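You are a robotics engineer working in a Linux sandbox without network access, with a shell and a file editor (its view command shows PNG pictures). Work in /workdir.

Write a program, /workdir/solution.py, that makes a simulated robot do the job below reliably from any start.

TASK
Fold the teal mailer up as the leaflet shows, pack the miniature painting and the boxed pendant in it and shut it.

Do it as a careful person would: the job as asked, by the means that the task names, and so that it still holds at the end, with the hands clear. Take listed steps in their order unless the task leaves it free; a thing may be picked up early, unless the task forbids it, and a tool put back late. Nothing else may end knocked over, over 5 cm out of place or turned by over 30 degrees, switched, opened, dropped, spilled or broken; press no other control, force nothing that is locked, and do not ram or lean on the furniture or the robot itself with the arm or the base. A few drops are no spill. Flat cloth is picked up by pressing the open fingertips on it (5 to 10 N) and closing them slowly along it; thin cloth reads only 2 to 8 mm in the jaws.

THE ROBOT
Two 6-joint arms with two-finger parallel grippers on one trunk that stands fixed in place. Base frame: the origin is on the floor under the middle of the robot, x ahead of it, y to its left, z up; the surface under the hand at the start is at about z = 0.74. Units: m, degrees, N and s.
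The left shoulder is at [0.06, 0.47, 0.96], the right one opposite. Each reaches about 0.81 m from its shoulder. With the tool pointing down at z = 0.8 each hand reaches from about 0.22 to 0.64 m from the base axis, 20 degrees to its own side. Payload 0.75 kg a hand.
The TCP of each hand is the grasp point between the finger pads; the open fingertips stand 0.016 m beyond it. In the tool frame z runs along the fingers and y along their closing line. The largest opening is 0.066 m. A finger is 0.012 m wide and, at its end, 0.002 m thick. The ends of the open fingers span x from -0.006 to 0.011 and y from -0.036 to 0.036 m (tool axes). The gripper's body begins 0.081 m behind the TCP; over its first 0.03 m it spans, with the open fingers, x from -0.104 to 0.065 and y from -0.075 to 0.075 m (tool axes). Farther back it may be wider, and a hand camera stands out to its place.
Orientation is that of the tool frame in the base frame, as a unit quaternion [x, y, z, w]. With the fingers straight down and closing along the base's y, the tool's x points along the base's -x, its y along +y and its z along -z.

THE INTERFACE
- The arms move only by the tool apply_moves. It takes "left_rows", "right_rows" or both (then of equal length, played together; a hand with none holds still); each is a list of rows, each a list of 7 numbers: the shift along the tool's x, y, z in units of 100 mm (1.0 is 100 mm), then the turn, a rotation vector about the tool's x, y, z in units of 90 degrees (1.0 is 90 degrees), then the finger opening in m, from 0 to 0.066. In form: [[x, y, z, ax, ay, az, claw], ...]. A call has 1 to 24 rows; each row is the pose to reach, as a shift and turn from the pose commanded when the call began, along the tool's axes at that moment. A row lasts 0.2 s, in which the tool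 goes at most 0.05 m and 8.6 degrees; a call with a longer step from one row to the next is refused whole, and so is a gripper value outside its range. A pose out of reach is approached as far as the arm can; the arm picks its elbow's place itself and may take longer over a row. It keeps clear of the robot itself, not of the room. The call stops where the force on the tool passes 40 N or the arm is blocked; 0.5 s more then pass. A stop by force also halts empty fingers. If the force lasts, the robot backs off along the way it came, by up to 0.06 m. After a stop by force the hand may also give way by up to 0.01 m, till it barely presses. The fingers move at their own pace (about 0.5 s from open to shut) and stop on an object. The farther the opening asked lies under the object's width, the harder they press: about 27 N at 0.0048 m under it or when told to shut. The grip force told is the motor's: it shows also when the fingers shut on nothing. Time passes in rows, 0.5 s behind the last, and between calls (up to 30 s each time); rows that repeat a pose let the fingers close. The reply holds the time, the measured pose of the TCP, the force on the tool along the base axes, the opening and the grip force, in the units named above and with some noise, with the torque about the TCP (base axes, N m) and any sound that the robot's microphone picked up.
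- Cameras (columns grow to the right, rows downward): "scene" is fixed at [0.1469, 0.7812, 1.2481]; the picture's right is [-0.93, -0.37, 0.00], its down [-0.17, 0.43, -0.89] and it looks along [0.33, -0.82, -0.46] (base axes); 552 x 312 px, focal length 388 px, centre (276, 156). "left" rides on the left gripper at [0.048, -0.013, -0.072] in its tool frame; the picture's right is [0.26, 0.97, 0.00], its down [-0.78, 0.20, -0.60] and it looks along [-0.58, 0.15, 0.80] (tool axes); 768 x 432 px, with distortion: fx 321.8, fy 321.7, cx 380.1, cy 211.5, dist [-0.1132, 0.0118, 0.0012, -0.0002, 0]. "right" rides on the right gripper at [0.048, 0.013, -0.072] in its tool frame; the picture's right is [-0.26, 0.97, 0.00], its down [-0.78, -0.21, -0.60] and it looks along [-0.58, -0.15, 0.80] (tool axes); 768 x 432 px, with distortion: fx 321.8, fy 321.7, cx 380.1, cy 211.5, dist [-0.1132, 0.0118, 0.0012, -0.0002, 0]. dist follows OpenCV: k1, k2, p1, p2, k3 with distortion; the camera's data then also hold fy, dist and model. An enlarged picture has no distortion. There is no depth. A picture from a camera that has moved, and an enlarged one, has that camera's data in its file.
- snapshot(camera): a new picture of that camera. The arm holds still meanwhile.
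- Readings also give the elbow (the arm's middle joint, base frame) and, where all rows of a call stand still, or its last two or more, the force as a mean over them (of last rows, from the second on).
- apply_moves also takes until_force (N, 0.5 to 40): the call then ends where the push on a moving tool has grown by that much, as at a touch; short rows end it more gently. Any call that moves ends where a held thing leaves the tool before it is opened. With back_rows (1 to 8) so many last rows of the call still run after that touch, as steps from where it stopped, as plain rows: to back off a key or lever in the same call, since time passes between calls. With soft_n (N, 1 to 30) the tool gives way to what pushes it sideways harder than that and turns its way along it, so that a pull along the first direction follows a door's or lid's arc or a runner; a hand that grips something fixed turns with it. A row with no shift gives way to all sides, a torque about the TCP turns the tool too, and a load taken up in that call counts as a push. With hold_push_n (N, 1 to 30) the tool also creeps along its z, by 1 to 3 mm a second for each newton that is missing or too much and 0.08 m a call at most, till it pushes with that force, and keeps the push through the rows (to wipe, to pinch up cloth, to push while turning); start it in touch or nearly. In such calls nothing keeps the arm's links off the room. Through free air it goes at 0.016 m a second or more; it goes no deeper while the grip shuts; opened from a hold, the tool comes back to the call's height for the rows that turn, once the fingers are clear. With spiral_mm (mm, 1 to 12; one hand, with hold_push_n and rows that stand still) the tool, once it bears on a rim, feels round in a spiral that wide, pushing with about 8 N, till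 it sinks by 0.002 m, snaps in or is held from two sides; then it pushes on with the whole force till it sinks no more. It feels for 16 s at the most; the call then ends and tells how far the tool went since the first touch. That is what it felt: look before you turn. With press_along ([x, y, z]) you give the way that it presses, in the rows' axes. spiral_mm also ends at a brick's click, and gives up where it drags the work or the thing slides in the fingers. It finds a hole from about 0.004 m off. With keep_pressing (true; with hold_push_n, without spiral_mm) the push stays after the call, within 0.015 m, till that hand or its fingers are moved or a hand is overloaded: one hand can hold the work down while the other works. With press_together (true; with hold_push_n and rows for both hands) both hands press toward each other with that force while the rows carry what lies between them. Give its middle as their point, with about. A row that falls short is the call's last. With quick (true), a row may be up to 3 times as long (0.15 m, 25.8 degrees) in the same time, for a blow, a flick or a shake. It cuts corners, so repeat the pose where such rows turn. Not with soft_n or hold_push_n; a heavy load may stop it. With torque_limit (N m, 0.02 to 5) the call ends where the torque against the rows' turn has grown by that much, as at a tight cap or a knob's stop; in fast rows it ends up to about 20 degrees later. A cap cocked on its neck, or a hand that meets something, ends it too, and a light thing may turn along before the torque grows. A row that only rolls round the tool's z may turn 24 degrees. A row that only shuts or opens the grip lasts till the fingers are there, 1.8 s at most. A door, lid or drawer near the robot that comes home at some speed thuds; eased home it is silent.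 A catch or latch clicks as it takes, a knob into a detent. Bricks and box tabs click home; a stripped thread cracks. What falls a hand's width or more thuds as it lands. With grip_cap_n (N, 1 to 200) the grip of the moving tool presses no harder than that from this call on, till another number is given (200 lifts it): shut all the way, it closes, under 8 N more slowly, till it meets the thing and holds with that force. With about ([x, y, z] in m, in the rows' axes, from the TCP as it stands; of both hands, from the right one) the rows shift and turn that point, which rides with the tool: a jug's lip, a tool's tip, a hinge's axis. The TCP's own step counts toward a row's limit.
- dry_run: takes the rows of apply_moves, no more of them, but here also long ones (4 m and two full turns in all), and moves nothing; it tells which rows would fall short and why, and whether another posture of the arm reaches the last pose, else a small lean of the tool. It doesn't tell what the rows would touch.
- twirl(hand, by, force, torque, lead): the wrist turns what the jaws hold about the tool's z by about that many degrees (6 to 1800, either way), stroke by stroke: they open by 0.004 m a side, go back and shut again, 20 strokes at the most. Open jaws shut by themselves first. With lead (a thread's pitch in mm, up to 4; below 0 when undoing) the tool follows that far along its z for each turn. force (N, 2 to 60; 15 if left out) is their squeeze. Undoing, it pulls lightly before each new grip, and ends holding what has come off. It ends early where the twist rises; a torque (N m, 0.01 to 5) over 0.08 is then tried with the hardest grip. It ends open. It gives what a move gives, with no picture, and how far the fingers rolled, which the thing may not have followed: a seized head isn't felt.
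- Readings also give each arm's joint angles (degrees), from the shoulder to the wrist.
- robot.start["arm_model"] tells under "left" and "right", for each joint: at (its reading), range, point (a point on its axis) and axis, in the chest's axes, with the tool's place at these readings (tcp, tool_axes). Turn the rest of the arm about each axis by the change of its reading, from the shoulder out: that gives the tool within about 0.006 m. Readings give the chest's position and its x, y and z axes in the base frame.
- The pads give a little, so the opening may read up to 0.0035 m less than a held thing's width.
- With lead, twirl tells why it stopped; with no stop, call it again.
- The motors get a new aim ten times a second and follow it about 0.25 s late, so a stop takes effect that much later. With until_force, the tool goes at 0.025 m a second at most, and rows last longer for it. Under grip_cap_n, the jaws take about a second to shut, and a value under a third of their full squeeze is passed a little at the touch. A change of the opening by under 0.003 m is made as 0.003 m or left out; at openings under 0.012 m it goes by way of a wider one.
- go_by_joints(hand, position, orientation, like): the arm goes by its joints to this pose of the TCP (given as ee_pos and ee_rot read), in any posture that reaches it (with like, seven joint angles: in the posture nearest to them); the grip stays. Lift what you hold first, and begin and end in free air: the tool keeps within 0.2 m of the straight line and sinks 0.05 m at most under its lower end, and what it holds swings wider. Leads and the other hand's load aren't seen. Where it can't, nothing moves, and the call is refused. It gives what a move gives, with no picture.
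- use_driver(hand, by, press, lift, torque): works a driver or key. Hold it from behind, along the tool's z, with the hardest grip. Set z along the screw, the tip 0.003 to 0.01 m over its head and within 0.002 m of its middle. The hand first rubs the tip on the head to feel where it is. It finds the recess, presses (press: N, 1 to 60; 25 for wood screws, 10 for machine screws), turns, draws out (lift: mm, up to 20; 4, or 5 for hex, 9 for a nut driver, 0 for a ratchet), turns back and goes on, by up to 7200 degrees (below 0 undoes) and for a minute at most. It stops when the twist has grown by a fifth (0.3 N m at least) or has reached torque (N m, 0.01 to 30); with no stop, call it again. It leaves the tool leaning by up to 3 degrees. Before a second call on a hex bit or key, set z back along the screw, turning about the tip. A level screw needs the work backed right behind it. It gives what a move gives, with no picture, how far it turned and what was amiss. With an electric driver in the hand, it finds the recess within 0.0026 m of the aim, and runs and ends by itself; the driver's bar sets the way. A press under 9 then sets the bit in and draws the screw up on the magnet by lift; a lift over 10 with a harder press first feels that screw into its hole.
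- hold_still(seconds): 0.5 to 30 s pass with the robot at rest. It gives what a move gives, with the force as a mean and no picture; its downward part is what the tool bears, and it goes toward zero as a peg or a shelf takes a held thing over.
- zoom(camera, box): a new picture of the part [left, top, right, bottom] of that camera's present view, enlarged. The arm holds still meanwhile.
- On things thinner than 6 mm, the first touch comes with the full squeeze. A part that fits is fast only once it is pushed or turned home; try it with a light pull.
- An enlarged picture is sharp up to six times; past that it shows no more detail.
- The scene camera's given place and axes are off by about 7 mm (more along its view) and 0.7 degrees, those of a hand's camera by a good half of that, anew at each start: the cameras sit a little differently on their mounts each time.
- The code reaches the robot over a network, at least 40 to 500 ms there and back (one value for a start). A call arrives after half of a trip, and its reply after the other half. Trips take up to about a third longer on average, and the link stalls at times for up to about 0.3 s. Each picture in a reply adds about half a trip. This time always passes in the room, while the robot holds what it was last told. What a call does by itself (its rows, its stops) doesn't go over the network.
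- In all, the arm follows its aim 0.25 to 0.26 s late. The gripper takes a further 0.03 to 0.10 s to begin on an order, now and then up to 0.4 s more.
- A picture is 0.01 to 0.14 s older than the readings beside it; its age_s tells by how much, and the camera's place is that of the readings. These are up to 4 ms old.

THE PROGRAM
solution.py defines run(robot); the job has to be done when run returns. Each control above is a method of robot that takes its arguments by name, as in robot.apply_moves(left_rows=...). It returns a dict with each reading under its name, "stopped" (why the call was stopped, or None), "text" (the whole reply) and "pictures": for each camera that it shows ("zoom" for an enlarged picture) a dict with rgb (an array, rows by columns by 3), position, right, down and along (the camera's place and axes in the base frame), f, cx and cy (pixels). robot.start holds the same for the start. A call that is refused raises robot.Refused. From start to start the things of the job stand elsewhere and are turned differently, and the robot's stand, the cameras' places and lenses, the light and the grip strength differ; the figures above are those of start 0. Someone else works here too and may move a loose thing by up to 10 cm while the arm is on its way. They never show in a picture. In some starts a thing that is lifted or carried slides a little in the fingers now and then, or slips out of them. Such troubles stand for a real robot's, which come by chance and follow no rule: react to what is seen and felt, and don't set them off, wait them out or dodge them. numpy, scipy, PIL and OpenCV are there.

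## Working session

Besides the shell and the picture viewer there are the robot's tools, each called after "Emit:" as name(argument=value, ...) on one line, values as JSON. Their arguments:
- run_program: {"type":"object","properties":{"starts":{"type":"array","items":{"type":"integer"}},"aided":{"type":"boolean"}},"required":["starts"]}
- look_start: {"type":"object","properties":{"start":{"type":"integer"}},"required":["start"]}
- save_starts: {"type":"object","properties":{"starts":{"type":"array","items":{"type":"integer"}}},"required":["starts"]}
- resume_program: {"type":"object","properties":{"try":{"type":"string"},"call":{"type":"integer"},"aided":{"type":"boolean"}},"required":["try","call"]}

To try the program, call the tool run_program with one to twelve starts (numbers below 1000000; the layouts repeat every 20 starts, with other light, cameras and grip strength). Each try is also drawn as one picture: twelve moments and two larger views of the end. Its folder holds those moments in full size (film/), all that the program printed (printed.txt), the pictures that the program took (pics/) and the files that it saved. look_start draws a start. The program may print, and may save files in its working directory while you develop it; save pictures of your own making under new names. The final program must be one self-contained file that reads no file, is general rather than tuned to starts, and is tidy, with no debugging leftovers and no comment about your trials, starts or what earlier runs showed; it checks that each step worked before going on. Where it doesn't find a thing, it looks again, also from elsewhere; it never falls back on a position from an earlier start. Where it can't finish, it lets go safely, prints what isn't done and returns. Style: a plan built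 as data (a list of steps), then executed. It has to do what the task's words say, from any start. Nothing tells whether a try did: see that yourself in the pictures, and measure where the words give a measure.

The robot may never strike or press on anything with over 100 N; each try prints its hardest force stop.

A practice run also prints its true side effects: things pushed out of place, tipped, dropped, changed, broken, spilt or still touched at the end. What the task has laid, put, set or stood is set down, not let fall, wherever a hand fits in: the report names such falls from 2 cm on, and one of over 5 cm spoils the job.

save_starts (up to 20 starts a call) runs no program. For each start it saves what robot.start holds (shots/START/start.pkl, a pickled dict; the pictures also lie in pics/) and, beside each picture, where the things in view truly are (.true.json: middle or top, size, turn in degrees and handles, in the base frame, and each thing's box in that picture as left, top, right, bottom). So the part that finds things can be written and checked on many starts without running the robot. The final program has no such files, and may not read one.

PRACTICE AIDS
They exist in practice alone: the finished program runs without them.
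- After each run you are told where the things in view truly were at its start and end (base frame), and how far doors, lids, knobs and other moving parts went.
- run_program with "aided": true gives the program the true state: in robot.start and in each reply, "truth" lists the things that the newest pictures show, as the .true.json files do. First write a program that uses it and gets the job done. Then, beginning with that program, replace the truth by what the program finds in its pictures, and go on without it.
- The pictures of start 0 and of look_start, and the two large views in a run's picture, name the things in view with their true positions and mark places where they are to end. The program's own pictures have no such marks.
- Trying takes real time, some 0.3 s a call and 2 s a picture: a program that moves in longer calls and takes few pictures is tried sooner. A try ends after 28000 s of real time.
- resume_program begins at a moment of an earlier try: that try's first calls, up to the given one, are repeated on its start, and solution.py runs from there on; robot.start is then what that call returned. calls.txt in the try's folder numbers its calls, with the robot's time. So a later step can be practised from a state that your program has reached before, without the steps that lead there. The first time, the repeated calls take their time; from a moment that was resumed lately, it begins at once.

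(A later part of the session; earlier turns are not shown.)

```bash
cd /workdir; sed -n 381,720p dev/job.py; cat dev/dbg.py
```

```text
        hand = self.worker(side, 'inside')
        box = hand.box
        self.reach_behind_lid(hand, 62)
        self.doubt(['back wall'], 82, 60, 96)
        self.go(hand, self.behind_lid(box, 78, 0.3), self.behind_lid(box, 92, 0.5), speed=0.012, rest=1)
        self.go(hand, self.behind_lid(box, 75), (self.behind_lid(box, 75)[0] + box.along(0.06, 0, 0.03),), speed=0.02)
        self.withdraw(hand)

    # The ears and the sides

    def fold_ear(self, side, end):
        hand = self.worker(side, 'inside')
        box, name, wall, front = hand.box, f'{hand.name} {end} ear', f'{end} wall', end == 'front'
        sign, slope, start = -1 if front else 1, self.mailer[wall], np.clip(self.mailer[name] - 10, -10, 60)
        first, last = np.array([(-20, 44, -79), (3, 43, -160)] if front else [(25, 47, -11), (-25, 49, -117)], float)
        upward, inward = np.array([0, sign * cos(slope), sin(slope)]), np.array([0, -sign * sin(slope), cos(slope)])

        def stop(angle, off=0, force=0):
            out = sin(angle) * X - cos(angle) * inward
            off += np.interp(angle, [0, 40, 80, 152], [8, 5, 4, 6] if front else [6, 4, 4, 6])
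            point = [85, 51.5 * sign, 1.5] + 15 * upward + 37 * (cos(angle) * X + sin(angle) * inward) + off * out
            return box.at(point), box.lean(*(first + (last - first) * np.clip(angle / 152, 0, 1))), 0.0, -box.along(out) * force

        p, R, *_ = stop(start, 3)
        self.fly((hand, box.at(200, 0, 110), R, 0.0))
        self.fly((hand, p + box.along(0.045, 0.002 * sign, 0.035)))
        self.fly((hand, p))
        self.doubt([wall], slope - 8, slope - 21, slope + 6)
        self.doubt([name], 92, -15, 120)
        self.go(hand, stop(start + 10, 0, 1), *[stop(angle, 0, 2) for angle in np.arange(start + 25, 80, 15)], speed=0.008)
        self.go(hand, *[stop(angle, 0, 1.8) for angle in (90, 105, 120, 135, 150, 154)], speed=0.008)
        self.dwell(6)
        self.go(hand, *[stop(angle, 2) for angle in (130, 110, 90)], stop(80, 5), (box.at(150, 10 * sign, 70),), speed=0.015)
        self.withdraw(hand)

    def crease_side(self, side):
        hand = self.worker(side, 'inside')
        box, edge, way = hand.box, (211, -26, -1), heading(182)
        self.fly((hand, box.at(215, -20, 100), box.tool(0, 7, -6, -1), OPEN))
        self.doubt(side_hinges(hand)[1:], 8, 0, 24)
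        self.catch(hand, edge[:2], 0, box.tool(0, 7, -6, -1), 9 * way)
        for angle in (10, 20, 30, 40, 50):
            push = box.along(way) * np.interp(angle, [25, 50], [9, 5])
            self.braced(hand, (box.at(swung(INNER_HINGE, edge, angle)), None, None, push), speed=0.005)
        self.braced(hand, (box.at(swung(INNER_HINGE, edge, 30)), None, None, box.along(way)), (box.at(222, -26, 25),),
                    (box.at(235, -26, 60),), speed=0.01)
        self.withdraw(hand)

    def roll_side(self, side):
        """Raise the outer wall, roll the inner wall over the ears and pinch it home."""
        hand = self.hands[side]
        box, (outer, top, inner) = hand.box, side_hinges(hand)
        raised, rolled = self.mailer[outer], self.mailer[top] + self.mailer[inner]
        self.clicked.discard(side)

        def tool(lean):
            return box.tool(0, lean, np.interp(lean, [5, 30], [-23, -3]), -1)

        def stop(angle, radius, lean, force, gap=None):
            out, over = np.array([cos(angle), 0, sin(angle)]), np.clip(angle - 30, angle / 3, 90)
            point = swung(((88.3, -4, 60.4), -Y), (88.3, -4, 67.4), over) + radius * np.cross(out, Y) + 2.5 * out
            return box.at(point), tool(lean), gap or min(OPEN, (90.5 - point[0]) / cos(lean) / 1000), -box.along(out) * force

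        if raised < 80 or rolled < 160:
            self.worker(side, 'inside')
        self.doubt([outer], 90, 0, 99)
        self.doubt([top, inner], 89, 0, 93)
        if raised >= 80 and rolled >= 160:
            self.release()
            self.fly((hand, box.at(85, -25, 90), tool(0), 0.04))
            self.go(hand, (box.at(85, -8, 45),), (box.at(85, -4, 14),), speed=0.015)
        else:
            if rolled < 70:
                self.scoop_side(hand)
                first = [(35, 12, 36, 5, 0.012), (50, 10, 33, 8, 0.018), (70, 10, 28, 9, 0.024), (90, 11, 24, 9), (105, 13, 21, 8)]
            else:
                hand.lead_with(tool(35), box.along(X))
                self.fly((hand, box.at(190, -4, 70), tool(35), OPEN))
                self.go(hand, (box.at(150, -4, 30),), (box.at(120, -4, 34),), (box.at(91, -4, 36), None, None, box.along(-2 * X)), speed=0.008)
                hand.finger, first = -hand.finger, []
            for row in (*first, (118, 17, 18, 6), (133, 30, 12, 3.5)):
                self.braced(hand, stop(*row), speed=0.006)
            self.release()
            for row in ((145, 42, 6, 2), (152, 50, 1, 1)):
                self.go(hand, stop(*row), speed=0.006)
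        self.seat_side(hand, tool(0))

    def scoop_side(self, hand):
        box = hand.box
        hand.lead_with(box.tool(0, 0, -5, -1), box.along(-X))
        self.fly((hand, box.at(240, -4, 60), box.tool(0, 36, -5, -1), 0.0))
        self.fly((hand, box.at(230, -4, 16)))
        self.fly((hand, box.at(224, -4, 6)))
        self.braced(hand, (box.at(207, -4, 6), None, None, box.along(-X)), speed=0.005)
        for angle, radius, lean in ((10, 116, 38), (20, 113, 42), (40, 110, 45), (60, 104, 45), (75, 92, 42), (88, 80, 38)):
            self.braced(hand, (box.at(swung(SIDE_HINGE, (88.3 + radius, -4, -1), angle)), box.tool(0, lean, -5, -1), 0.0,
                               box.along(-2, 0, 0.6)), speed=0.01)

    def seat_side(self, hand, R):
        """Pinch the double wall shut and slide the grip down, which draws the tab into its slot."""
        box, clicks = hand.box, self.clicks
        hand.lead_with(R, box.along(X))
        for height in (11, 10, 9, 9, 9, 9):
            self.go(hand, (box.at(90, -4, height), R, 0.0), rest=3)
            if hand.opening < 0.012:
                break
            self.go(hand, (None, None, hand.opening + 0.004), rest=1)
        else:
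            raise Trouble(f'the {hand.name} inner wall is jammed')
        lower = np.maximum(hand.tip() - 0.006 * Z, [-1, -1, TABLE + 0.008])
        self.go(hand, (lower, None, None, -10 * Z), speed=0.002, rest=3, grip_cap_n=9)
        hand.finger, hand.gap, hand.goal = 0, 0.009, (hand.pose()[0], R)
        self.go(hand, (None, None, 0.02), (None, None, 0.04), rest=1, grip_cap_n=200)
        self.go(hand, (box.at(86, -8, 45),), (box.at(88, -25, 85),), speed=0.015)
        if self.clicks > clicks:
            self.clicked.add(hand.side)
        self.withdraw(hand)

    def is_locked(self, side):
        self.look()
        outer, top, inner = side_hinges(self.hands[side])
        if side not in self.clicked or self.mailer[outer] < 80 or self.mailer[top] + self.mailer[inner] < 160:
            return False
        fixed = [outer, top, inner, *(f'{HAND_OF[side]} {end} ear' for end in ('front', 'back'))]
        self.mailer.bend(fixed, [90, 92, 87, 89, 89])
        self.loose -= set(fixed)
        return True

    # The contents and the lid

    def fold_wing(self, side):
        """Sweep the wing round with one finger, then pinch it against the lid, so that it stays square."""
        hand = self.worker(side, 'box')
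        box, name = hand.box, f'{hand.name} lid wing'
        lid, R = box.local(self.mailer.point('lid', 0, 162))[1] - 1.5, box.tool(90, 0, -72, 1)

        def stop(angle):
            out = np.array([sin(angle), cos(angle), 0])
            give = np.interp(angle, [0, 15, 20, 60, 90, 120], [4, -4.5, -4.5, -0.8, 0, 2])
            point = np.array([77.2 + 44 * cos(angle), lid + give - 44 * sin(angle), 112]) + 1.5 * out
            gap = min(OPEN, (lid + np.interp(angle, [90, 120], [25, 4]) - point[1]) / 1000)
            return box.at(point), R, gap, -3 * box.along(out * [1, angle < 90, 1])

        angles = [angle for angle in (0, 15, 35, 55, 75, 95, 115, 135) if angle > min(self.mailer[name], 80) - 25]
        first = box.at(119, lid + 14, 112) if angles[0] == 0 else stop(angles[0])[0]
        hand.lead_with(R, box.along(-Y))
        self.fly((hand, first + box.along(0.05, 0, 0.013), R, OPEN))
        self.fly((hand, first))
        self.doubt([name], 94, 0, 120)
        for angle in angles:
            self.braced(hand, stop(angle), speed=0.008)
        self.go(hand, (box.at(24, lid - 21.3, 112), None, 0.0233), speed=0.008)
        self.go(hand, (box.at(26, lid - 6, 112), None, 0.007), speed=0.005, rest=6)
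        self.go(hand, (box.at(26, lid - 26, 112), None, 0.04), (box.at(28, lid - 40, 112), None, OPEN), speed=0.006)
        self.go(hand, (box.at(58, lid - 57, 112),), speed=0.006)
        self.go(hand, (box.at(140, lid - 57, 125),))
        self.withdraw(hand)

    def is_packed(self, name):
        item = self.items[name]
        self.release()
        self.look()
        self.find(item)
        return item.floor > TABLE and abs(self.hands[1].box.local(item.centre)[0] - self.slots[item]) < 14

    def pack(self, name):
        item, box = self.items[name], self.hands[1].box
        hand, x = self.hands[1 if box.local(item.centre)[0] > 0 else -1], self.slots[item]
        R = box.lean(270, 19, 90)
        self.pick(hand, item, R)
        self.go(hand, (hand.aim() + 0.085 * Z,), speed=0.015)
        self.fly((hand, box.at(125 * hand.side, -60, 95), R))
        self.look()
        self.fly((hand, box.at(x, -30, 90), box.lean(270, 19, 90)))
        self.fly((hand, box.at(x, -6, 76)))
        self.go(hand, (box.at(x, -5, 50),), (box.at(x, -1, 20),), speed=0.012)
        self.set_down(hand, box.at(x, -1, 3))
        self.go(hand, (box.at(x, -3, 35),), (box.at(x, -25, 95),), (box.at(100 * hand.side, -50, 140),), speed=0.02)
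        self.withdraw(hand)

    def lid_hand(self):
        """The hand nearer the lid, and where the lid's hinge and the lid are."""
        hand = self.hands[-1 if self.mailer.point('lid', 0, 110)[1] > 0.01 else 1]
        wall = self.mailer['back wall']
        return hand, np.array([0, 51.6 + 58.8 * cos(wall), 1.5 + 58.8 * sin(wall)]), wall + self.mailer['lid'] - 90

    def bend_tuck_flap(self):
        hand, hinge, lid = self.lid_hand()
        box, start = hand.box, max(0, self.mailer['tuck flap'])

        def stop(angle, radius=22, gap=0.003, down=0):
            tilt = lid + min(5, angle / 3)
            R = box.axes @ turn(X, angle + tilt) @ box.axes.T @ box.tool(90, 0, -22, -1)
            return box.at(hinge + 99.5 * up(tilt) + radius * up(angle + tilt) + (0.4 * radius - 3.8) * X), R, gap, -down * Z

        self.fly((hand, box.at(150, 20, 240), stop(start)[1], 0.03))
        self.fly((hand, *stop(start, 70, 0.03)[:3]))
        self.fly((hand, *stop(start, 22, 0.03)[:3]))
        self.doubt(['lid'], self.mailer['lid'], -9, 15)
        self.doubt(['tuck flap'], 47, 0, 90)
        hand.squeeze = 0.004
        self.go(hand, stop(start), rest=3)
        self.go(hand, stop(start, down=5.5))
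        for last in (30, 60, 87):
            if last > start:
                self.go(hand, *[stop(angle, down=5.5) for angle in (last - 20, last - 10, last) if angle > start])
        self.dwell(3)
        self.go(hand, *[stop(angle, down=3) for angle in (77, 67, 57)], stop(47))
        hand.squeeze = 0.0
        self.go(hand, stop(47, 22, 0.02), rest=1)
        self.go(hand, stop(47, 75, 0.02))
        self.go(hand, (hand.aim() + box.along(0.1, 0, 0.02),))
        self.withdraw(hand)

    def shut_lid(self):
        """Wedge lid and tuck flap between the open fingers, lower the flap in behind the front wall, press the lid home."""
        hand, hinge, start = self.lid_hand()
        box, hinge, tuck = hand.box, hinge + 2 * X, self.mailer['tuck flap']

        def wedge(lid, flap, lean, slack=0, force=5, radius=44):
            arm = radius * up(lid + flap) + 1.5 * up(lid + flap - 90)
            gap = (1.5 - arm @ up(lid - 90)) / cos(lid - lean) + slack
            return (box.at(hinge + 99.5 * up(lid) + arm), box.tool(90, -lean, -15, -1), min(OPEN, gap / 1000),
                    box.along(0, np.interp(lid, [5, 19], [0.15, -0.05]), -1) * force)

        def on_top(lid, lean, force):
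            return (box.at(hinge + reach * up(lid) + 1.5 * up(lid - 90)), box.tool(90, -lean, -15, -1), OPEN,
                    -box.along(up(lid - 90)) * force)

        def lean_for(lid):
            return np.interp(lid, [5, 16, 54, 60], [0, 6, 25, 27])

        p, R, *_ = wedge(start, tuck, lean_for(start))
        hand.lead_with(R, box.along(-Y))
        self.fly((hand, p + box.along(0.13, 0, 0.05), R, OPEN))
        self.fly((hand, p + box.along(0.01, 0, 0.05)))
        self.fly((hand, p + 0.008 * Z))
        self.doubt(['lid'], 91, -6, 96)
        self.doubt(['tuck flap'], 88, 20, 116)
        bending = [(start + more, flap, lean_for(start + more), slack, force) for more, flap, slack, force in
                   ((2, 60, 30, 1.5), (3, 80, 15, 4), (5, 98, 4, 5), (8, 108, 0, 5)) if flap > tuck]
        self.track(hand, [wedge(*row) for row in bending], 0.008, 4)
        lowering = [(lid, flap, lean_for(lid), 0, 5, radius) for lid, flap, radius in
                    ((16, 107, 44), (25, 106, 44), (35, 106, 44), (45, 107, 44), (54, 108, 43), (60, 108, 42), (68, 108, 39))
                    if lid > min(start + 8, 60)]
        self.track(hand, [wedge(*row) for row in lowering], 0.008, 4)
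        hand.finger *= -1
        reach = (box.local(hand.aim()) - hinge) @ up(68)
        self.track(hand, [on_top(70, 20, 3)], 0.005, 4)
        self.track(hand, [on_top(77, 8, 4), on_top(85, 4, 5), on_top(90, 2, 6)], 0.005, 4)
        self.go(hand, on_top(91, 2, 10))
        self.dwell(5)
        self.go(hand, (None,), (hand.aim() + 0.08 * Z,), speed=0.01)
        self.withdraw(hand)

    def is_shut(self):
        self.look()
        return self.mailer['back wall'] + self.mailer['lid'] > 174 and self.mailer['tuck flap'] > 70

    # Running the plan

    def recover(self):
        """Let go of everything, setting down what is carried, and take the hands to their lookouts."""
        for hand in sorted(set(self.hands.values()) - self.watching, key=lambda hand: hand is self.holder):
            item, hand.finger = hand.load, 0
            hand.gap = item.width if item else max(hand.opening, 0)
            hand.restart(hand.command)
            if item:
                place = self.parking_place(item)
                self.go(hand, (None,), (np.r_[hand.aim()[:2], TABLE + 0.09],), speed=0.015)
                self.fly((hand, place + 0.09 * Z))
                self.go(hand, (place + 0.02 * Z,), speed=0.015)
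                self.set_down(hand, place)
            elif hand is not self.holder and hand.gap > 0.0015:
                hand.squeeze = 0.0
                self.go(hand, (None,), (None, None, min(OPEN, hand.gap + 0.03)), rest=2, grip_cap_n=200)
            back = hand.aim() - 0.07 * hand.goal[1][:, 2]
            self.go(hand, (None,), (back,), (np.r_[back[:2], max(back[2], TABLE + 0.1)],), speed=0.012)
            self.withdraw(hand)
        self.holder = None

    def carry_out(self, step):
        """Work at a step till its test is met; tell whether it is."""
        for attempt in range(step.tries + 1):
            try:
                if set(self.hands.values()) - self.watching - {self.holder} and self.surveyed:
                    self.recover()
                if step.test[0](self, *step.test[1:]):
                    return True
                if attempt < step.tries:
                    step.action[0](self, *step.action[1:])
            except (Trouble, self.robot.Refused) as trouble:
                print(f'{step.text}: {trouble}')
        return False


Step = namedtuple('Step', 'text action test tries needed', defaults=(4, True))
CONTENTS = ('miniature painting', 'boxed pendant')


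def make_plan():
    clear_away = [Step(f'move the {name} out of the way', (Job.move_aside, name), (Job.is_clear, name)) for name in CONTENTS]
    plan = [Step('find the things', (Job.survey,), (lambda job: job.surveyed,)),
            *clear_away,
            Step('lay the mailer straight', (Job.drag, 'flat'), (Job.lies_at, 'flat'), 6),
            Step('crease the front wall', (Job.crease_front_wall,), (Job.is_bent, 'front wall', 3.5)),
            Step('fold the front wall up', (Job.fold_front_wall,), (Job.is_bent, 'front wall', 74)),
            Step('crease the back wall', (Job.crease_back_wall,), (Job.is_lifted, 'lid', 0, 197, 3)),
            Step('lift the back wall', (Job.lift_back_wall,), (Job.is_bent, 'back wall', 18)),
            Step('fold the back wall up', (Job.fold_back_wall,), (Job.is_bent, 'back wall', 72)),
            Step('draw the mailer to the middle', (Job.drag, 'home'), (Job.lies_at, 'home'), 3, False)]
    plan += [Step(f'fold the {HAND_OF[side]} {end} ear in', (Job.fold_ear, side, end), (Job.is_bent, f'{HAND_OF[side]} {end} ear', 76))
             for side in (1, -1) for end in ('back', 'front')]
    for side in (-1, 1):
        word = HAND_OF[side]
        plan += [Step('set the front wall upright', (Job.straighten_front_wall, side), (Job.is_bent, 'front wall', 80), 2, False),
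                 Step('set the back wall upright', (Job.straighten_back_wall, side), (Job.is_bent, 'back wall', 79), 2, False),
                 Step(f'crease the {word} side', (Job.crease_side, side), (Job.is_lifted, f'{word} inner wall', side * 211, 0, 10)),
                 Step(f'roll the {word} side in', (Job.roll_side, side), (Job.is_locked, side), 5)]
    plan += [Step(f'fold the {HAND_OF[side]} lid wing', (Job.fold_wing, side), (Job.is_bent, f'{HAND_OF[side]} lid wing', 84))
             for side in (1, -1)]
    plan += [Step(f'pack the {name}', (Job.pack, name), (Job.is_packed, name), 5) for name in CONTENTS]
    return plan + [Step('bend the tuck flap', (Job.bend_tuck_flap,), (Job.is_bent, 'tuck flap', 35)),
                   Step('shut the lid', (Job.shut_lid,), (Job.is_shut,))]


def run(robot):
    job, plan = Job(robot), make_plan()
    for number, step in enumerate(plan):
        if not job.carry_out(step) and step.needed:
            try:
                job.recover()
            except (Trouble, robot.Refused) as trouble:
                print(f'The hands could not be drawn clear: {trouble}')
            print('Not done:', '; '.join(later.text for later in plan[number:] if later.needed))
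            return
    print('The mailer is folded, packed and shut.')


# ---------------- development only ----------------
import pickle, os, time
np.set_printoptions(suppress=True, precision=1, linewidth=200)
LOCAL = __name__ == 'sol'
DQ6 = None
def short(n): return ''.join(w[0] for w in n.split())
class Spy:
    def __init__(s, robot): s.r, s.start, s.Refused, s.n, s.job = robot, robot.start, robot.Refused, 0, None
    def __getattr__(s, name):
        def call(**kw):
            r = getattr(s.r, name)(**kw); s.n += 1; s.job.after(name, r); return r
        return call
class Dev(Job):
    def __init__(s, robot):
        s.f = open('log.txt', 'w'); s.truth = {}; s.stamp = {}; s.t = robot.start['clock']; s.vlog = []; s.last = {}
        spy = Spy(robot); spy.job = s; super().__init__(spy); s.after('start', robot.start)
    def log(s, *a): print(f'{s.robot.n:4d} {s.t:5.0f}', *a, file=s.f, flush=True)
    def after(s, name, r):
        s.t = r.get('clock', s.t)
        for t in r.get('truth', []):
            n = t['name'].replace('teal mailer ', ''); s.truth[n] = t; s.stamp[n] = s.robot.n
        extra = [x for x in r.get('text', '').split('\n') if x and not x.startswith(('left_', 'right_', 'chest', 'clock', 'stops so far', 'taken')) and 'joints allow' not in x and 'times; it has' not in x]
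        if extra and name != 'start': s.log('NOTE', extra)
    def true(s, only=None):
        T = s.truth
        if 'teal mailer' not in T: return ''
        m = T['teal mailer']
        return f"[{m['centre'][0]*1000:.0f} {m['centre'][1]*1000:.0f} {m['yaw']:.0f}{' TILT %s' % m['tilt'] if m.get('tilt') else ''}] " + ' '.join(f"{short(n)}={t['now']:.0f}" for n, t in sorted(T.items()) if 'now' in t and abs(t['now']) > 1.5 and (only is None or abs(t['now'] - only.get(n, 0)) > 1.5))
    def play(s, paths, **k):
        try: super().play(paths, **k)
        finally:
            o = ''
            for h in paths:
                if h is not s.holder: B = h.box; o += f" {h.name[0]} {B.local(h.aim()).round()} e{(B.local(h.tip()) - B.local(h.aim())).round(1)} g{h.opening*1000:.0f}" + (f" f{(B.axes.T @ h.push).round()}" if h.push.any() else '')
            s.log('  mv', o.replace('.', '', 0), s.true(s.last)); s.last = {n: t['now'] for n, t in s.truth.items() if 'now' in t}
    def keep(s, kind, thing, views, before, extra):
        s.vlog.append(dict(kind=kind, n=s.robot.n, thing=thing.name, before=before, after=thing.state.copy(), truth=dict(s.truth), views=[dict(n=v.n, side=v.side, q=v.q) for v in views if hasattr(v, 'n')], **extra))
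    def hand_view(s, hand):
        v = super().hand_view(hand); v.n = s.robot.n; return v
    def scene_view(s, thing, margin):
        v = super().scene_view(thing, margin); v.n = s.robot.n; return v
    def calibrate(s, views):
        ok = super().calibrate(views); s.log('CAL', ok, [f'{a}/{b}' for a, b in (s.mailer.evidence([v]) for v in views)], [np.degrees(h.trim[:6]) for h in s.hands.values()]); return ok
    def choose_places(s):
        super().choose_places(); s.log('PLACES', s.lead, s.edge, {k: v * [1000, 1000, 57.3] for k, v in s.places.items()})
        cv2.imwrite('room.png', np.uint8(np.clip(s.room * 2500, 0, 255))[::-1, ::-1])
    def read_mailer(s, views):
        M = s.mailer; before, doubts, loose = M.state.copy(), dict(s.doubts), set(s.loose); ok = super().read_mailer(views)
        s.keep('mailer', M, views, before, dict(doubts=doubts, loose=loose, ok=ok)); o = ''
        if 'teal mailer' in s.truth:
            m = s.truth['teal mailer']; o = f"off {(M.state[:3] - [*m['centre'][:2], np.radians(m['yaw'])]) * [1000, 1000, 57.3]}"
            for n in M.names[1:]:
                if n in s.truth and s.stamp[n] > s.robot.n - len(views) and abs(M[n] - s.truth[n]['now']) > 2.5:
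                    o += f" {short(n)} {M[n]:.0f}/{s.truth[n]['now']:.0f}"
                    if abs(M[n] - s.truth[n]['now']) > 9 and 'wall top' not in n and 'inner' not in n: o += '!!'; FIX and M.bend([n], s.truth[n]['now'])
        s.log('LOOK', ok, [f'{a}/{b}' for a, b in (M.evidence([v]) for v in views)], M.state[:3] * [1000, 1000, 57.3], ' '.join(f'{short(n)}={M[n]:.0f}' for h in doubts for n in h), o); return ok
    def read_item(s, item, views, reach):
        before = item.state.copy(); ok = super().read_item(item, views, reach); t = s.truth.get(item.name)
        s.keep('item', item, views, before, dict(reach=reach, ok=ok))
        s.log('ITEM', item.name, ok, [f'{a}/{b}' for a, b in (item.evidence([v], radius=4) for v in views)], item.state * [1000, 1000, 57.3], t and (np.array(t['centre']) * 1000, t['yaw'], t.get('tilt'))); return ok
    def save(s, k):
        name = lambda h: h and h.side
        S = dict(k=k, n=s.robot.n, hands={a: {x: y for x, y in h.__dict__.items() if x not in ('box', 'load')} for a, h in s.hands.items()}, holder=name(s.holder), watching=[h.side for h in s.watching],
                 state={t.name: (t.state, t.floor) for t in (s.mailer, *s.items.values())}, slots={i.name: v for i, v in s.slots.items()}, picture=s.overview.picture,
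                 plain={x: getattr(s, x) for x in ('scene_trim', 'loose', 'doubts', 'edge', 'room', 'surveyed', 'lead', 'holding', 'places', 'clicked', 'truth', 'stamp') if hasattr(s, x)})
        pickle.dump(S, open(f'state{k}.pkl', 'wb')); pickle.dump(s.vlog, open('views.pkl', 'wb'))
    def load(s, f):
        S = pickle.load(open(f, 'rb')); s.__dict__.update(S['plain']); s.robot.n = S['n']
        for a, h in s.hands.items(): h.__dict__.update(S['hands'][a])
        s.holder, s.watching = s.hands.get(S['holder']), {s.hands[a] for a in S['watching']}; s.slots = {s.items[n]: v for n, v in S['slots'].items()}
        for t in (s.mailer, *s.items.values()): t.state[:], t.floor = S['state'][t.name]
        s.overview = View(S['picture'], s.scene_trim); return S['k']
class Mock(Dev):
    def hand_view(s, hand): return None
    def scene_view(s, thing, margin): return None
    def read_mailer(s, views):
        m = s.truth['teal mailer']; s.mailer.state[:3] = *m['centre'][:2], np.radians(m['yaw']); s.doubts = {}
        for n in s.mailer.names[1:]: s.mailer.bend([n], s.truth[n]['now'])
        return True
    def read_item(s, item, views, reach):
        t = s.truth[item.name]; item.state[:] = *t['centre'][:2], np.radians(t['yaw']); item.floor = TABLE + .003 * (abs(s.hands[1].box.local(item.centre)[:2]) < [85, 52]).all(); return True
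    def survey(s):
        s.read_mailer(0); [s.read_item(i, 0, 0) for i in s.items.values()]; s.edge = .2; x, y = np.mgrid[:175, :310] * CELL + CORNER[:, None, None]
        s.room = np.float32(np.maximum(0, eval(os.environ.get('ROOM', '.68-x')))); s.withdraw(*s.hands.values()); s.choose_places(); s.surveyed = True
        print(s.lead, {k: v * [1000, 1000, 57.3] for k, v in s.places.items()})
    def seat_side(s, hand, R):
        super().seat_side(hand, R); s.clicked.add(hand.side)
    def save(s, k): pass
def run(robot):
    global FIX
    FIX = True
    if LOCAL: robot.start['pictures'] = {'scene': dict(rgb=np.zeros((312, 552, 3)), f=388, position=[0, 0, 1], right=X, down=Y, along=Z, cx=0, cy=0)}
    elif robot.start['clock'] > 1: robot.start.setdefault('pictures', {})['scene'] = pickle.load(open('/workdir/state.pkl', 'rb'))['picture']
    job, plan, first = (Mock if LOCAL else Dev)(robot), make_plan(), 0; t0 = time.time(); notes = []
    if robot.start['clock'] > 1 and not LOCAL: first = job.load('/workdir/state.pkl')
    def note(*a): job.log('TROUBLE', *a); notes.append(' '.join(map(str, a))[:110])
    globals()['print'], out = (lambda *a, **k: __builtins_print(*a, **k) if k or LOCAL and a[0] in (1, -1) else note(*a)), __builtins_print
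    try:
        for k, step in enumerate(plan[:int(os.environ.get('TO', UPTO))]):
            if k < first or 0 < k < int(os.environ.get('FROM', 0)): continue
            count = [0]
            def act(job, *a, step=step): count[0] += 1; job.log('ACT', step.text); getattr(job, step.action[0].__name__)(*a)
            ok = job.carry_out(step._replace(action=(act, *step.action[1:])))
            job.log('STEP', k + 1, step.text, ok, f'x{count[0]}', job.true()); job.save(k + 1)
            if count[0] > 1 + (k == 3) or not ok: notes.append(f'{step.text} x{count[0]} {ok}')
            if LOCAL: out(k + 1, step.text, ok, f'x{count[0]}', job.true()[:150]); robot.report(''); os.environ.get('DRAW') and robot.draw(k + 1)
            if not ok and step.needed: job.recover(); break
    except Exception:
        import traceback; notes.append(traceback.format_exc()[-500:]); job.save(99)
    out(f'step {k + 1}, {job.t:.0f} s, real {time.time() - t0:.0f} s;', ' | '.join(notes[:8]))
import builtins
__builtins_print = builtins.print
```

```bash
cd /workdir; grep -n "ACT roll" runs/048_start6/log.txt | head -3; awk '/ACT roll/{c++} c==1' runs/048_start6/log.txt | cut -c1-220 | head -40; grep -n "def seat\|def side\|def press" -A22 dev/s4_ok046.py | sed -n 1,110p
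```

```text
288: 338   642 ACT roll the left side in
317: 369   694 ACT roll the left side in
339: 397   747 ACT roll the left side in
 338   642 ACT roll the left side in
 339   646   mv  l [240.  -4.  60.] e[-1.1 -0.9  0.1] g0 [358 1 -91] 
 340   647   mv  l [230.  -4.  16.] e[ 0.5 -0.3  1.3] g0 [358 1 -91] 
 341   648   mv  l [224.  -4.   6.] e[-0.9  0.2  0. ] g0 [358 1 -91] 
 342   649   mv  l [207.  -4.   6.] e[ 4.7  1.2 -1.6] g0 f[-1.  0.  0.] [358 1 -91] 
 343   650   mv  l [203.  -4.  19.] e[ 3.4  1.8 -0.6] g0 f[-2.  0.  1.] [358 1 -91] liw=23 lwt=5
 344   651   mv  l [195.  -4.  38.] e[0.4 1.3 0.1] g0 f[-2.  0.  1.] [358 1 -91] liw=30 low=4 lwt=10
 345   653   mv  l [174.  -4.  70.] e[-3.  -2.6  0.5] g0 f[-2.  0.  1.] [358 1 -91] liw=34 low=21 lwt=12
 346   654   mv  l [142.  -4.  90.] e[-0.7 -2.9 -2.2] g0 f[-2.  0.  1.] [358 1 -91] liw=38 low=39
 347   656   mv  l [115.  -4.  90.] e[-1.2 -2.2 -0.5] g0 f[-2.  0.  1.] [358 1 -91] liw=30 low=64 lwt=8
 348   657   mv  l [94. -4. 81.] e[-1.4 -1.9 -0.1] g0 f[-2.  0.  1.] [358 1 -91] liw=25 low=84 lwt=6
 349   658   mv  l [82. -4. 79.] e[-1.8 -2.8 -1. ] g12 f[-4. -0. -3.] [358 1 -91] liw=32 low=91 lwt=11
 350   659   mv  l [80. -4. 75.] e[-3.5 -3.1 -0.7] g18 f[-5.  0. -6.] [358 1 -91] lbe=95 lfe=98 liw=41 lwt=19
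 351   660   mv  l [75. -4. 72.] e[-2.6 -3.2 -2.3] g24 f[-3.  0. -8.] [358 1 -91] lbe=92 lfe=94 lwt=41
 352   662   mv  l [71. -4. 66.] e[ 2.8 -3.1 -6.2] g21 f[-0. -0. -9.] [358 1 -91] lbe=95 liw=40 low=88 lwt=76
 353   663   mv  l [68. -4. 61.] e[ 3.3 -2.4 -7.3] g25 f[ 2.  0. -8.] [358 1 -91] lbe=90 liw=45 lwt=85
 354   665   mv  l [65. -4. 55.] e[ 5.3 -1.1 -5.2] g28 f[ 3. -0. -5.] [358 1 -91] lfe=90 liw=50 lwt=87
 355   666   mv  l [58. -4. 42.] e[ 5.5  0.8 -4.2] g35 f[ 2. -0. -3.] [358 1 -91] liw=57
 356   670   mv  r [190. -15. 130.] e[ 2.1  0.4 -4.1] g0 [358 1 -91] 
 358   677   mv  r [200. -36. 170.] e[ 1.5 -0.5 -3.5] g63 [358 1 -91] 
 359   678   mv  l [55. -4. 27.] e[ 6.2  2.7 -2.3] g35 f[ 2. -0. -1.] [359 6 -92] liw=60
 360   679   mv  l [56. -4. 17.] e[ 6.1  3.  -0.1] g35 f[ 1. -0. -0.] [359 6 -92] liw=64
 361   681   mv  l [90. -4. 11.] e[-1.1  1.8  4.8] g8 [359 4 -91] liw=110 lwt=70
 362   682   mv  l [89. -2. 10.] e[-0.2  0.3  5.6] g8 f[  0.   0. -10.] [359 4 -91] liw=108 lwt=72
 363   684 NOTE ['heard: click']
 363   684   mv  l [89. -2. 15.] e[ 4.5  0.2 -8.1] g40 [359 0 -91] bw=88 fw=88 liw=94 lwt=85
 364   686   mv  l [ 88. -25.  85.] e[ 2.3 -1.5 -1.7] g40 [359 0 -91] 
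 366   694   mv  l [200. -40. 170.] e[ 0.3 -0.4 -2.6] g63 [359 0 -91] 
 369   694 LOOK True ['273/279', '250/258', '284/299'] [358.4  -0.7 -90.1] low=90 lwt=74 liw=76 off [-0.6 -0.7  0.9] lbe 96/89 lwt 74/85 liw 76/94 rfe 96/91
5:    def press(self, hand, x, y, R, force=22, high=60):
6-        B = self.box; hand.finger = 0
7-        self.fly((hand, B.at(x, y, high), R, 0.0))
8-        self.fly((hand, B.at(x, y, 12)))
9-        self.go(hand, (B.at(x, y, 3),), speed=0.005)
10-        self.go(hand, (None, None, None, [0, 0, -force]), rest=1)
11-        self.holder = hand
12-    def unpress(self, rise=0.07):
13-        hand = self.holder; self.holder = None
14-        self.go(hand, (None,), (hand.aim() - hand.goal[1][:, 2] * rise,))
15-    def braced(self, hand, *stops, share=0.7, **k):
16-        rows = hand.path(stops, **k); H = self.holder
17-        if H is None: return self.play({hand: rows})
18-        self.play({hand: rows, H: [(H.aim(), H.goal[1], H.gap, np.r_[-share * r[3][:2], H.push[2]]) for r in rows]})
19-    def catch(self, hand, edge, az, R, push, over=True):
20-        B = self.box; out = heading(az); edge = np.array([*edge, 0.]); hand.finger = int(np.sign(R[:, 1] @ B.along(out)))
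21-        if over: self.fly((hand, B.at(edge + 7 * out + [0, 0, 40]), R, OPEN))
22-        self.fly((hand, B.at(edge + 7 * out + [0, 0, 6])))
23-        self.go(hand, (B.at(edge + 7 * out + [0, 0, -1]), None, None, [0, 0, -3]), speed=0.003)
24-        self.braced(hand, (B.at(edge + [0, 0, -1]), None, None, B.along(push) * min(1, 5 / np.linalg.norm(push)) + [0, 0, -3]), (None, None, None, B.along(push) + [0, 0, -4]))
25-    def drag(self, x, y, yaw):
26-        B = self.box; L, R = self.hands[-1], self.hands[1]
27-        for k in range(2):
--
126:    def side1(self, side):
127-        B = self.box; B.m = side; H = self.hands[side]; self.see(); hinge, axis = np.array([149, 0, 1.5]), [0, -1, 0]; N = [HAND_OF[side] + w for w in (' outer', ' wall top', ' inner')]
128-        R = B.tool(0, 7, -6, -1); way = heading(182)
129-        self.fly((H, B.at(215, -20, 100), R, OPEN))
130-        self.catch(H, (211, -26), 0, R, 9 * way); self.rep(H, 'caught', N); self.chk('catch')
131-        for a in (10, 20, 30, 40, 50):
132-            self.braced(H, (B.at(rim(hinge, axis, [211, -26, -1], a)), None, None, B.along(way) * np.interp(a, [25, 50], [9, 5])), speed=0.005); self.rep(H, a, N)
133-        self.chk('lifted', 1)
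134-        self.braced(H, (B.at(rim(hinge, axis, [211, -26, -1], 30)), None, None, B.along(way) * 1), (B.at(222, -26, 25),), (B.at(235, -26, 60),), speed=0.01); self.chk('pass 1')
135:    def side2(self, side):
136-        B = self.box; B.m = side; H = self.hands[side]; self.see(); hinge, axis = np.array([88.3, 0, 1.5]), [0, -1, 0]; N = [HAND_OF[side] + w for w in (' outer', ' wall top', ' inner')]
137-        Y = -4; T = lambda lean: B.tool(0, lean, -5, -1)
138-        H.finger = -int(np.sign(T(0)[:, 1] @ B.along(1, 0, 0)))
139-        self.fly((H, B.at(240, Y, 60), T(36), 0.0)); self.fly((H, B.at(230, Y, 16))); self.fly((H, B.at(224, Y, 6))); self.chk('low')
140-        def stop(a, r, lean, f): return B.at(rim(hinge, axis, [88.3 + r, Y, -1], a)), T(lean), 0.0, B.along(-1, 0, .3) * f
141-        self.braced(H, (B.at(207, Y, 6), None, None, B.along(-1, 0, 0)), speed=0.005); self.rep(H, 'under', N)
142-        for a, r, lean in ((10, 116, 38), (20, 113, 42), (40, 110, 45), (60, 104, 45), (75, 92, 42), (88, 80, 38)):
143-            self.braced(H, stop(a, r, lean, 2), speed=0.01); self.rep(H, a, N)
144-        self.chk('up', 1)
145-    def straighten(self, side, front):
146-        B = self.box; B.m = side; H = self.hands[side]; H.finger = 0; self.see(); sg = -1 if front else 1
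147-        if front:
148-            self.fly((H, B.at(190, -30, 90), B.lean(-20, 44, -79), 0.0)); self.fly((H, B.at(135, -85, 50))); self.fly((H, B.at(76, -82, 28))); self.chk('at')
149-            self.go(H, (B.at(76, -59, 28), None, None, B.along(0, 2, 0)), speed=0.006, rest=1); self.rep(H, 'pushed', ['t wall', 'k wall']); self.chk('pushed', 1)
150-            self.go(H, (B.at(76, -80, 28),), (B.at(150, -85, 60),), speed=0.015); self.chk('out')
151-        else:
152-            p, R, *_ = self.wing_stop(62, 0); H.finger = int(np.sign(R[:, 1] @ B.along(0, 1, 0)))
153-            self.fly((H, B.at(200, 60, 130), R, OPEN)); self.fly((H, p + B.along(.05, 0, .02))); self.fly((H, p)); self.chk('at')
154-            self.go(H, self.wing_stop(78, .3), self.wing_stop(91, .5), speed=0.012, rest=1); self.rep(H, 'pushed', ['t wall', 'k wall']); self.chk('pushed', 1)
155-            self.go(H, self.wing_stop(75, 0), (self.wing_stop(75, 0)[0] + B.along(.06, 0, .03),), speed=0.02); self.chk('out')
156:    def side3(self, side):
157-        B = self.box; B.m = side; H = self.hands[side]; N = [HAND_OF[side] + w for w in (' outer', ' wall top', ' inner')] + ['t wall', 'k wall']
158-        Y = -4; T = lambda lean: B.tool(0, lean, -np.interp(lean, [5, 30], [23, 3]), -1)
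159-        def stop(psi, r, lean, f, gap=None):
160-            d = np.array([-sin(psi), 0, cos(psi)]); out = np.array([cos(psi), 0, sin(psi)]); top = np.clip(psi - 30, psi / 3, 90)
161-            p = np.array([88.3, Y, 60.4]) + 7 * np.array([-sin(top), 0, cos(top)]) + r * d + 2.5 * out
162-            if gap is None: gap = min(OPEN, (90.5 - p[0]) / cos(lean) / 1000)
163-            return B.at(p), T(lean), gap, -B.along(out) * f
164-        for k in ((35, 12, 36, 5, .012), (50, 10, 33, 8, .018), (70, 10, 28, 9, .024), (90, 11, 24, 9), (105, 13, 21, 8), (118, 17, 18, 6), (133, 30, 12, 3.5), (145, 42, 6, 2), (152, 50, 1, 1)):
165-            self.braced(H, stop(*k), speed=0.006); self.rep(H, k[0], N)
166-            if k[0] in (90, 152): self.chk(k[0], 1)
167-            if k[0] == 133: old = self.holder; self.unpress(0.09); self.fly((old, B.at(-200, -20, 130)))
168-        H.finger *= -1
169:    def seat(self, side):
170-        B = self.box; B.m = side; H = self.hands[side]; N = [HAND_OF[side] + w for w in (' outer', ' wall top', ' inner')] + ['t wall', 'k wall']
171-        Y = -4; R = B.tool(0, 0, -23, -1); outer = int(np.sign(R[:, 1] @ B.along(1, 0, 0)))
172-        for attempt in range(3):
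173-            if attempt:
174-                H.finger = 0; self.see(); self.fly((H, B.at(85, -25, 80), R, .04)); self.go(H, (B.at(85, -8, 45),), (B.at(85, Y, 14),), speed=0.015)
175-            H.finger = outer; self.heard = ''
176-            for k in range(6):
177-                self.go(H, (B.at(90, Y, 11 - min(k, 2)), R, 0.0), rest=3); self.rep(H, 'squeezed', N)
178-                if H.opening < .012: break
179-                self.go(H, (None, None, H.opening + .004), rest=1); self.rep(H, 'eased', N)
180-            else: raise Trouble('jam')
181-            p = H.tip(); p[2] = max(p[2] - .006, TABLE + .008)
182-            self.go(H, (p, None, None, [0, 0, -10]), speed=0.002, rest=3, grip_cap_n=9); self.rep(H, 'slid', N)
183-            H.finger = 0; H.gap = .009; H.goal = (H.pose()[0], H.goal[1])
184-            self.go(H, (None, None, 0.02), (None, None, .04), rest=1, grip_cap_n=200); self.rep(H, 'opened', N)
185-            self.chk('pre'); self.go(H, (B.at(86, -8, 45),), (B.at(88, -25, 80),), speed=0.015); self.see(); self.chk('up')
186-            self.fly((H, B.at(88, -20, 80), B.tool(90, -22, 0, 1), 0.0)); self.fly((H, B.at(83, -5, 76)))
187-            self.go(H, (B.at(83, -4, 64),), speed=0.004); self.rep(H, 'on', N)
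188-            self.go(H, (None, None, None, [0, 0, -17]), rest=2); self.rep(H, 17, N)
189-            self.go(H, (None,), (H.aim() + B.along(0.005, -.02, .03),)); self.chk('seated')
190-            if 'click' in self.heard or LOCAL and attempt: return
191-        raise Trouble('no click')
```

```bash
cd /workdir; cat dev/off.py tmp/t12.py; cat dev/loc.py; cat tmp/t10.py
```

```text
# offline replay of logged looks:  exec(open('/workdir/dev/off.py').read()); R=Run('048_start6')
exec(open('/workdir/dev/vt.py').read()); exec(open('/workdir/dev/bench.py').read())
import json,os
def short(n): return ''.join(w[0] for w in n.split())
class Run:
    def __init__(s,name):
        s.d=d=f'/workdir/runs/{name}'; s.name=name; s.log=pickle.load(open(d+'/views.pkl','rb'))
        S=pickle.load(open(max(glob.glob(d+'/state*.pkl'),key=os.path.getmtime),'rb'))
        calls=[int(l.split()[0]) for l in open(d+'/calls.txt') if l.split()[3] in('snapshot','zoom')]
        pics=sorted((p for p in glob.glob(d+'/pics/*.png') if not os.path.basename(p).startswith('000')),key=lambda p:int(os.path.basename(p).split('_')[0]))
        s.pic=dict(zip(calls,pics)); s.trim={a:h['trim'] for a,h in S['hands'].items()}; s.trim[0]=S['plain']['scene_trim']; s.S=S
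        J=s.J=Bench.__new__(Bench); J.mailer=Thing('mailer',teal,3,mailer_parts(),cut=True)
        J.items={i.name:i for i in(Item('miniature painting',purple,51,76,17),Item('boxed pendant',pink,52,52,18))}
        J.hands={a:Hand(a) for a in HAND_OF}
        for h in J.hands.values(): h.box=Frame(J.mailer,h.side)
    def view(s,v):
        p=s.pic[v['n']]; P=json.load(open(p[:-3]+'json')); P['rgb']=cv2.imread(p)[...,::-1].copy(); return View(P,s.trim[v['side']],H(v['side'],v['q']))
    def entry(s,n): return [e for e in s.log if e['n']==n][-1]
    def setup(s,e):
        J=s.J; V=[s.view(v) for v in e['views']]
        if e['kind']=='mailer': J.mailer.state[:]=e['before']; J.doubts=dict(e['doubts']); J.loose=set(e['loose'])
        else:
            J.mailer.state[:]=[x for x in s.log if x['kind']=='mailer' and x['n']<=e['n']][-1]['after']; J.items[e['thing']].state[:]=e['before']
        return V
    def truth(s,e):
        M=s.J.mailer
        for n in M.names[1:]:
            if n in e['truth']: M.bend([n],e['truth'][n]['now'])
exec(open('/workdir/dev/off.py').read())
SIDE_OPTS=[(o,r,r) for o in range(0,91,10) for r in (8,25,45,60,75,89)]
for name in sys.argv[1:]:
    R=Run(name); M=R.J.mailer
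    for e in R.log:
        if e['kind']!='mailer' or not e['doubts'] or e['n']>400: continue
        V=R.setup(e); D={}
        for h,v in e['doubts'].items():
            if isinstance(v,tuple):
                if 'outer' in h[0]: w=h[0].split()[0]; D[(h[0],w+' wall top',w+' inner wall')]=SIDE_OPTS
                elif any('outer' in k[0] for k in e['doubts']): pass
                else: D[h]=np.arange(v[0],v[1]+1,3/len(h))
            else: D[h]=v
        R.J.doubts=D; t=time.process_time(); ok=R.J.read_mailer(V); T=e['truth']; m=T['teal mailer']
        print(name[4:],e['n'],ok,((M.state[:3]-[*m['centre'][:2],np.radians(m['yaw'])])*[1000,1000,57.3]).round(1),' '.join(f"{short(n)} {M[n]:.0f}/{T[n]['now']:.0f}" for n in M.names[1:] if n in T and (any(n in h for h in D) or abs(M[n]-T[n]['now'])>8)),[f'{a}/{b}' for a,b in(M.evidence([v]) for v in V)],round(time.process_time()-t,1))
import sys,os,time; sys.path.insert(0,'/workdir/dev'); import sim, numpy as np
os.makedirs('/workdir/tmp/loc',exist_ok=True); os.chdir('/workdir/tmp/loc')
import types; mod=sys.modules['sol']=types.ModuleType('sol'); G=mod.__dict__; exec(open('/workdir/solution.py').read(),G)
kw=eval(f'dict({sys.argv[1]})') if len(sys.argv)>1 else dict(pose=(.35,-.008,-108))
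r=sim.Robot(dq=G.get('DQ6'),**kw); t=time.time()
try: G['run'](r)
finally: r.save(); print('sim',round(r.d.time),'real',round(time.time()-t))
exec(open('/workdir/dev/vt.py').read()); exec(open('/workdir/dev/bench.py').read())
out=[]
for s in map(int,sys.argv[1:]):
    D=pickle.load(open(f'runs/047_start{s}/cal.pkl','rb')); st=D['start']
    J=Bench(types.SimpleNamespace(start=st)); M=J.mailer
    V0=[J.overview]+[View(st['pictures'][h.name],h.trim,h) for h in J.hands.values()]
    ok=J.find_blank(V0)
    V=[View(d['pic'],J.hands[d['side']].trim if d['side'] else J.scene_trim,H(d['side'],d.get('q'))) for d in D['views']]
    ok2=J.calibrate(V)
    for v in V0: v.settle(0)
    for it in J.items.values(): J.find_anywhere(it,[V[-2],V[10],V[11]])
    J.map_table(V+V0)
    x,y=np.mgrid[.75:.40:-.001,.3:-.25:-.001]; g=np.dstack([x,y,x*0+TABLE]); acc=0; w=1e-6
    for v in V+V0:
        uv=v.pixels(g); sh=(sample(1-np.float32(v.machine),uv)>.99)/((g-v.place)**2).sum(2)**2
        acc=acc+np.dstack([sample(c,uv) for c in v.rgb])*sh[...,None]; w=w+sh
    im=np.uint8(acc/w[...,None]).copy(); r=J.room_at(g)
    im[(r>0.0005)&(r<.0025)]=(255,0,0)
    for a in range(0,350,50): im[a,::4]=255
    for b in range(0,550,50): im[::4,b]=255
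    out.append(im)
cv2.imwrite('tmp/m.png',np.hstack(out)[...,::-1])
```

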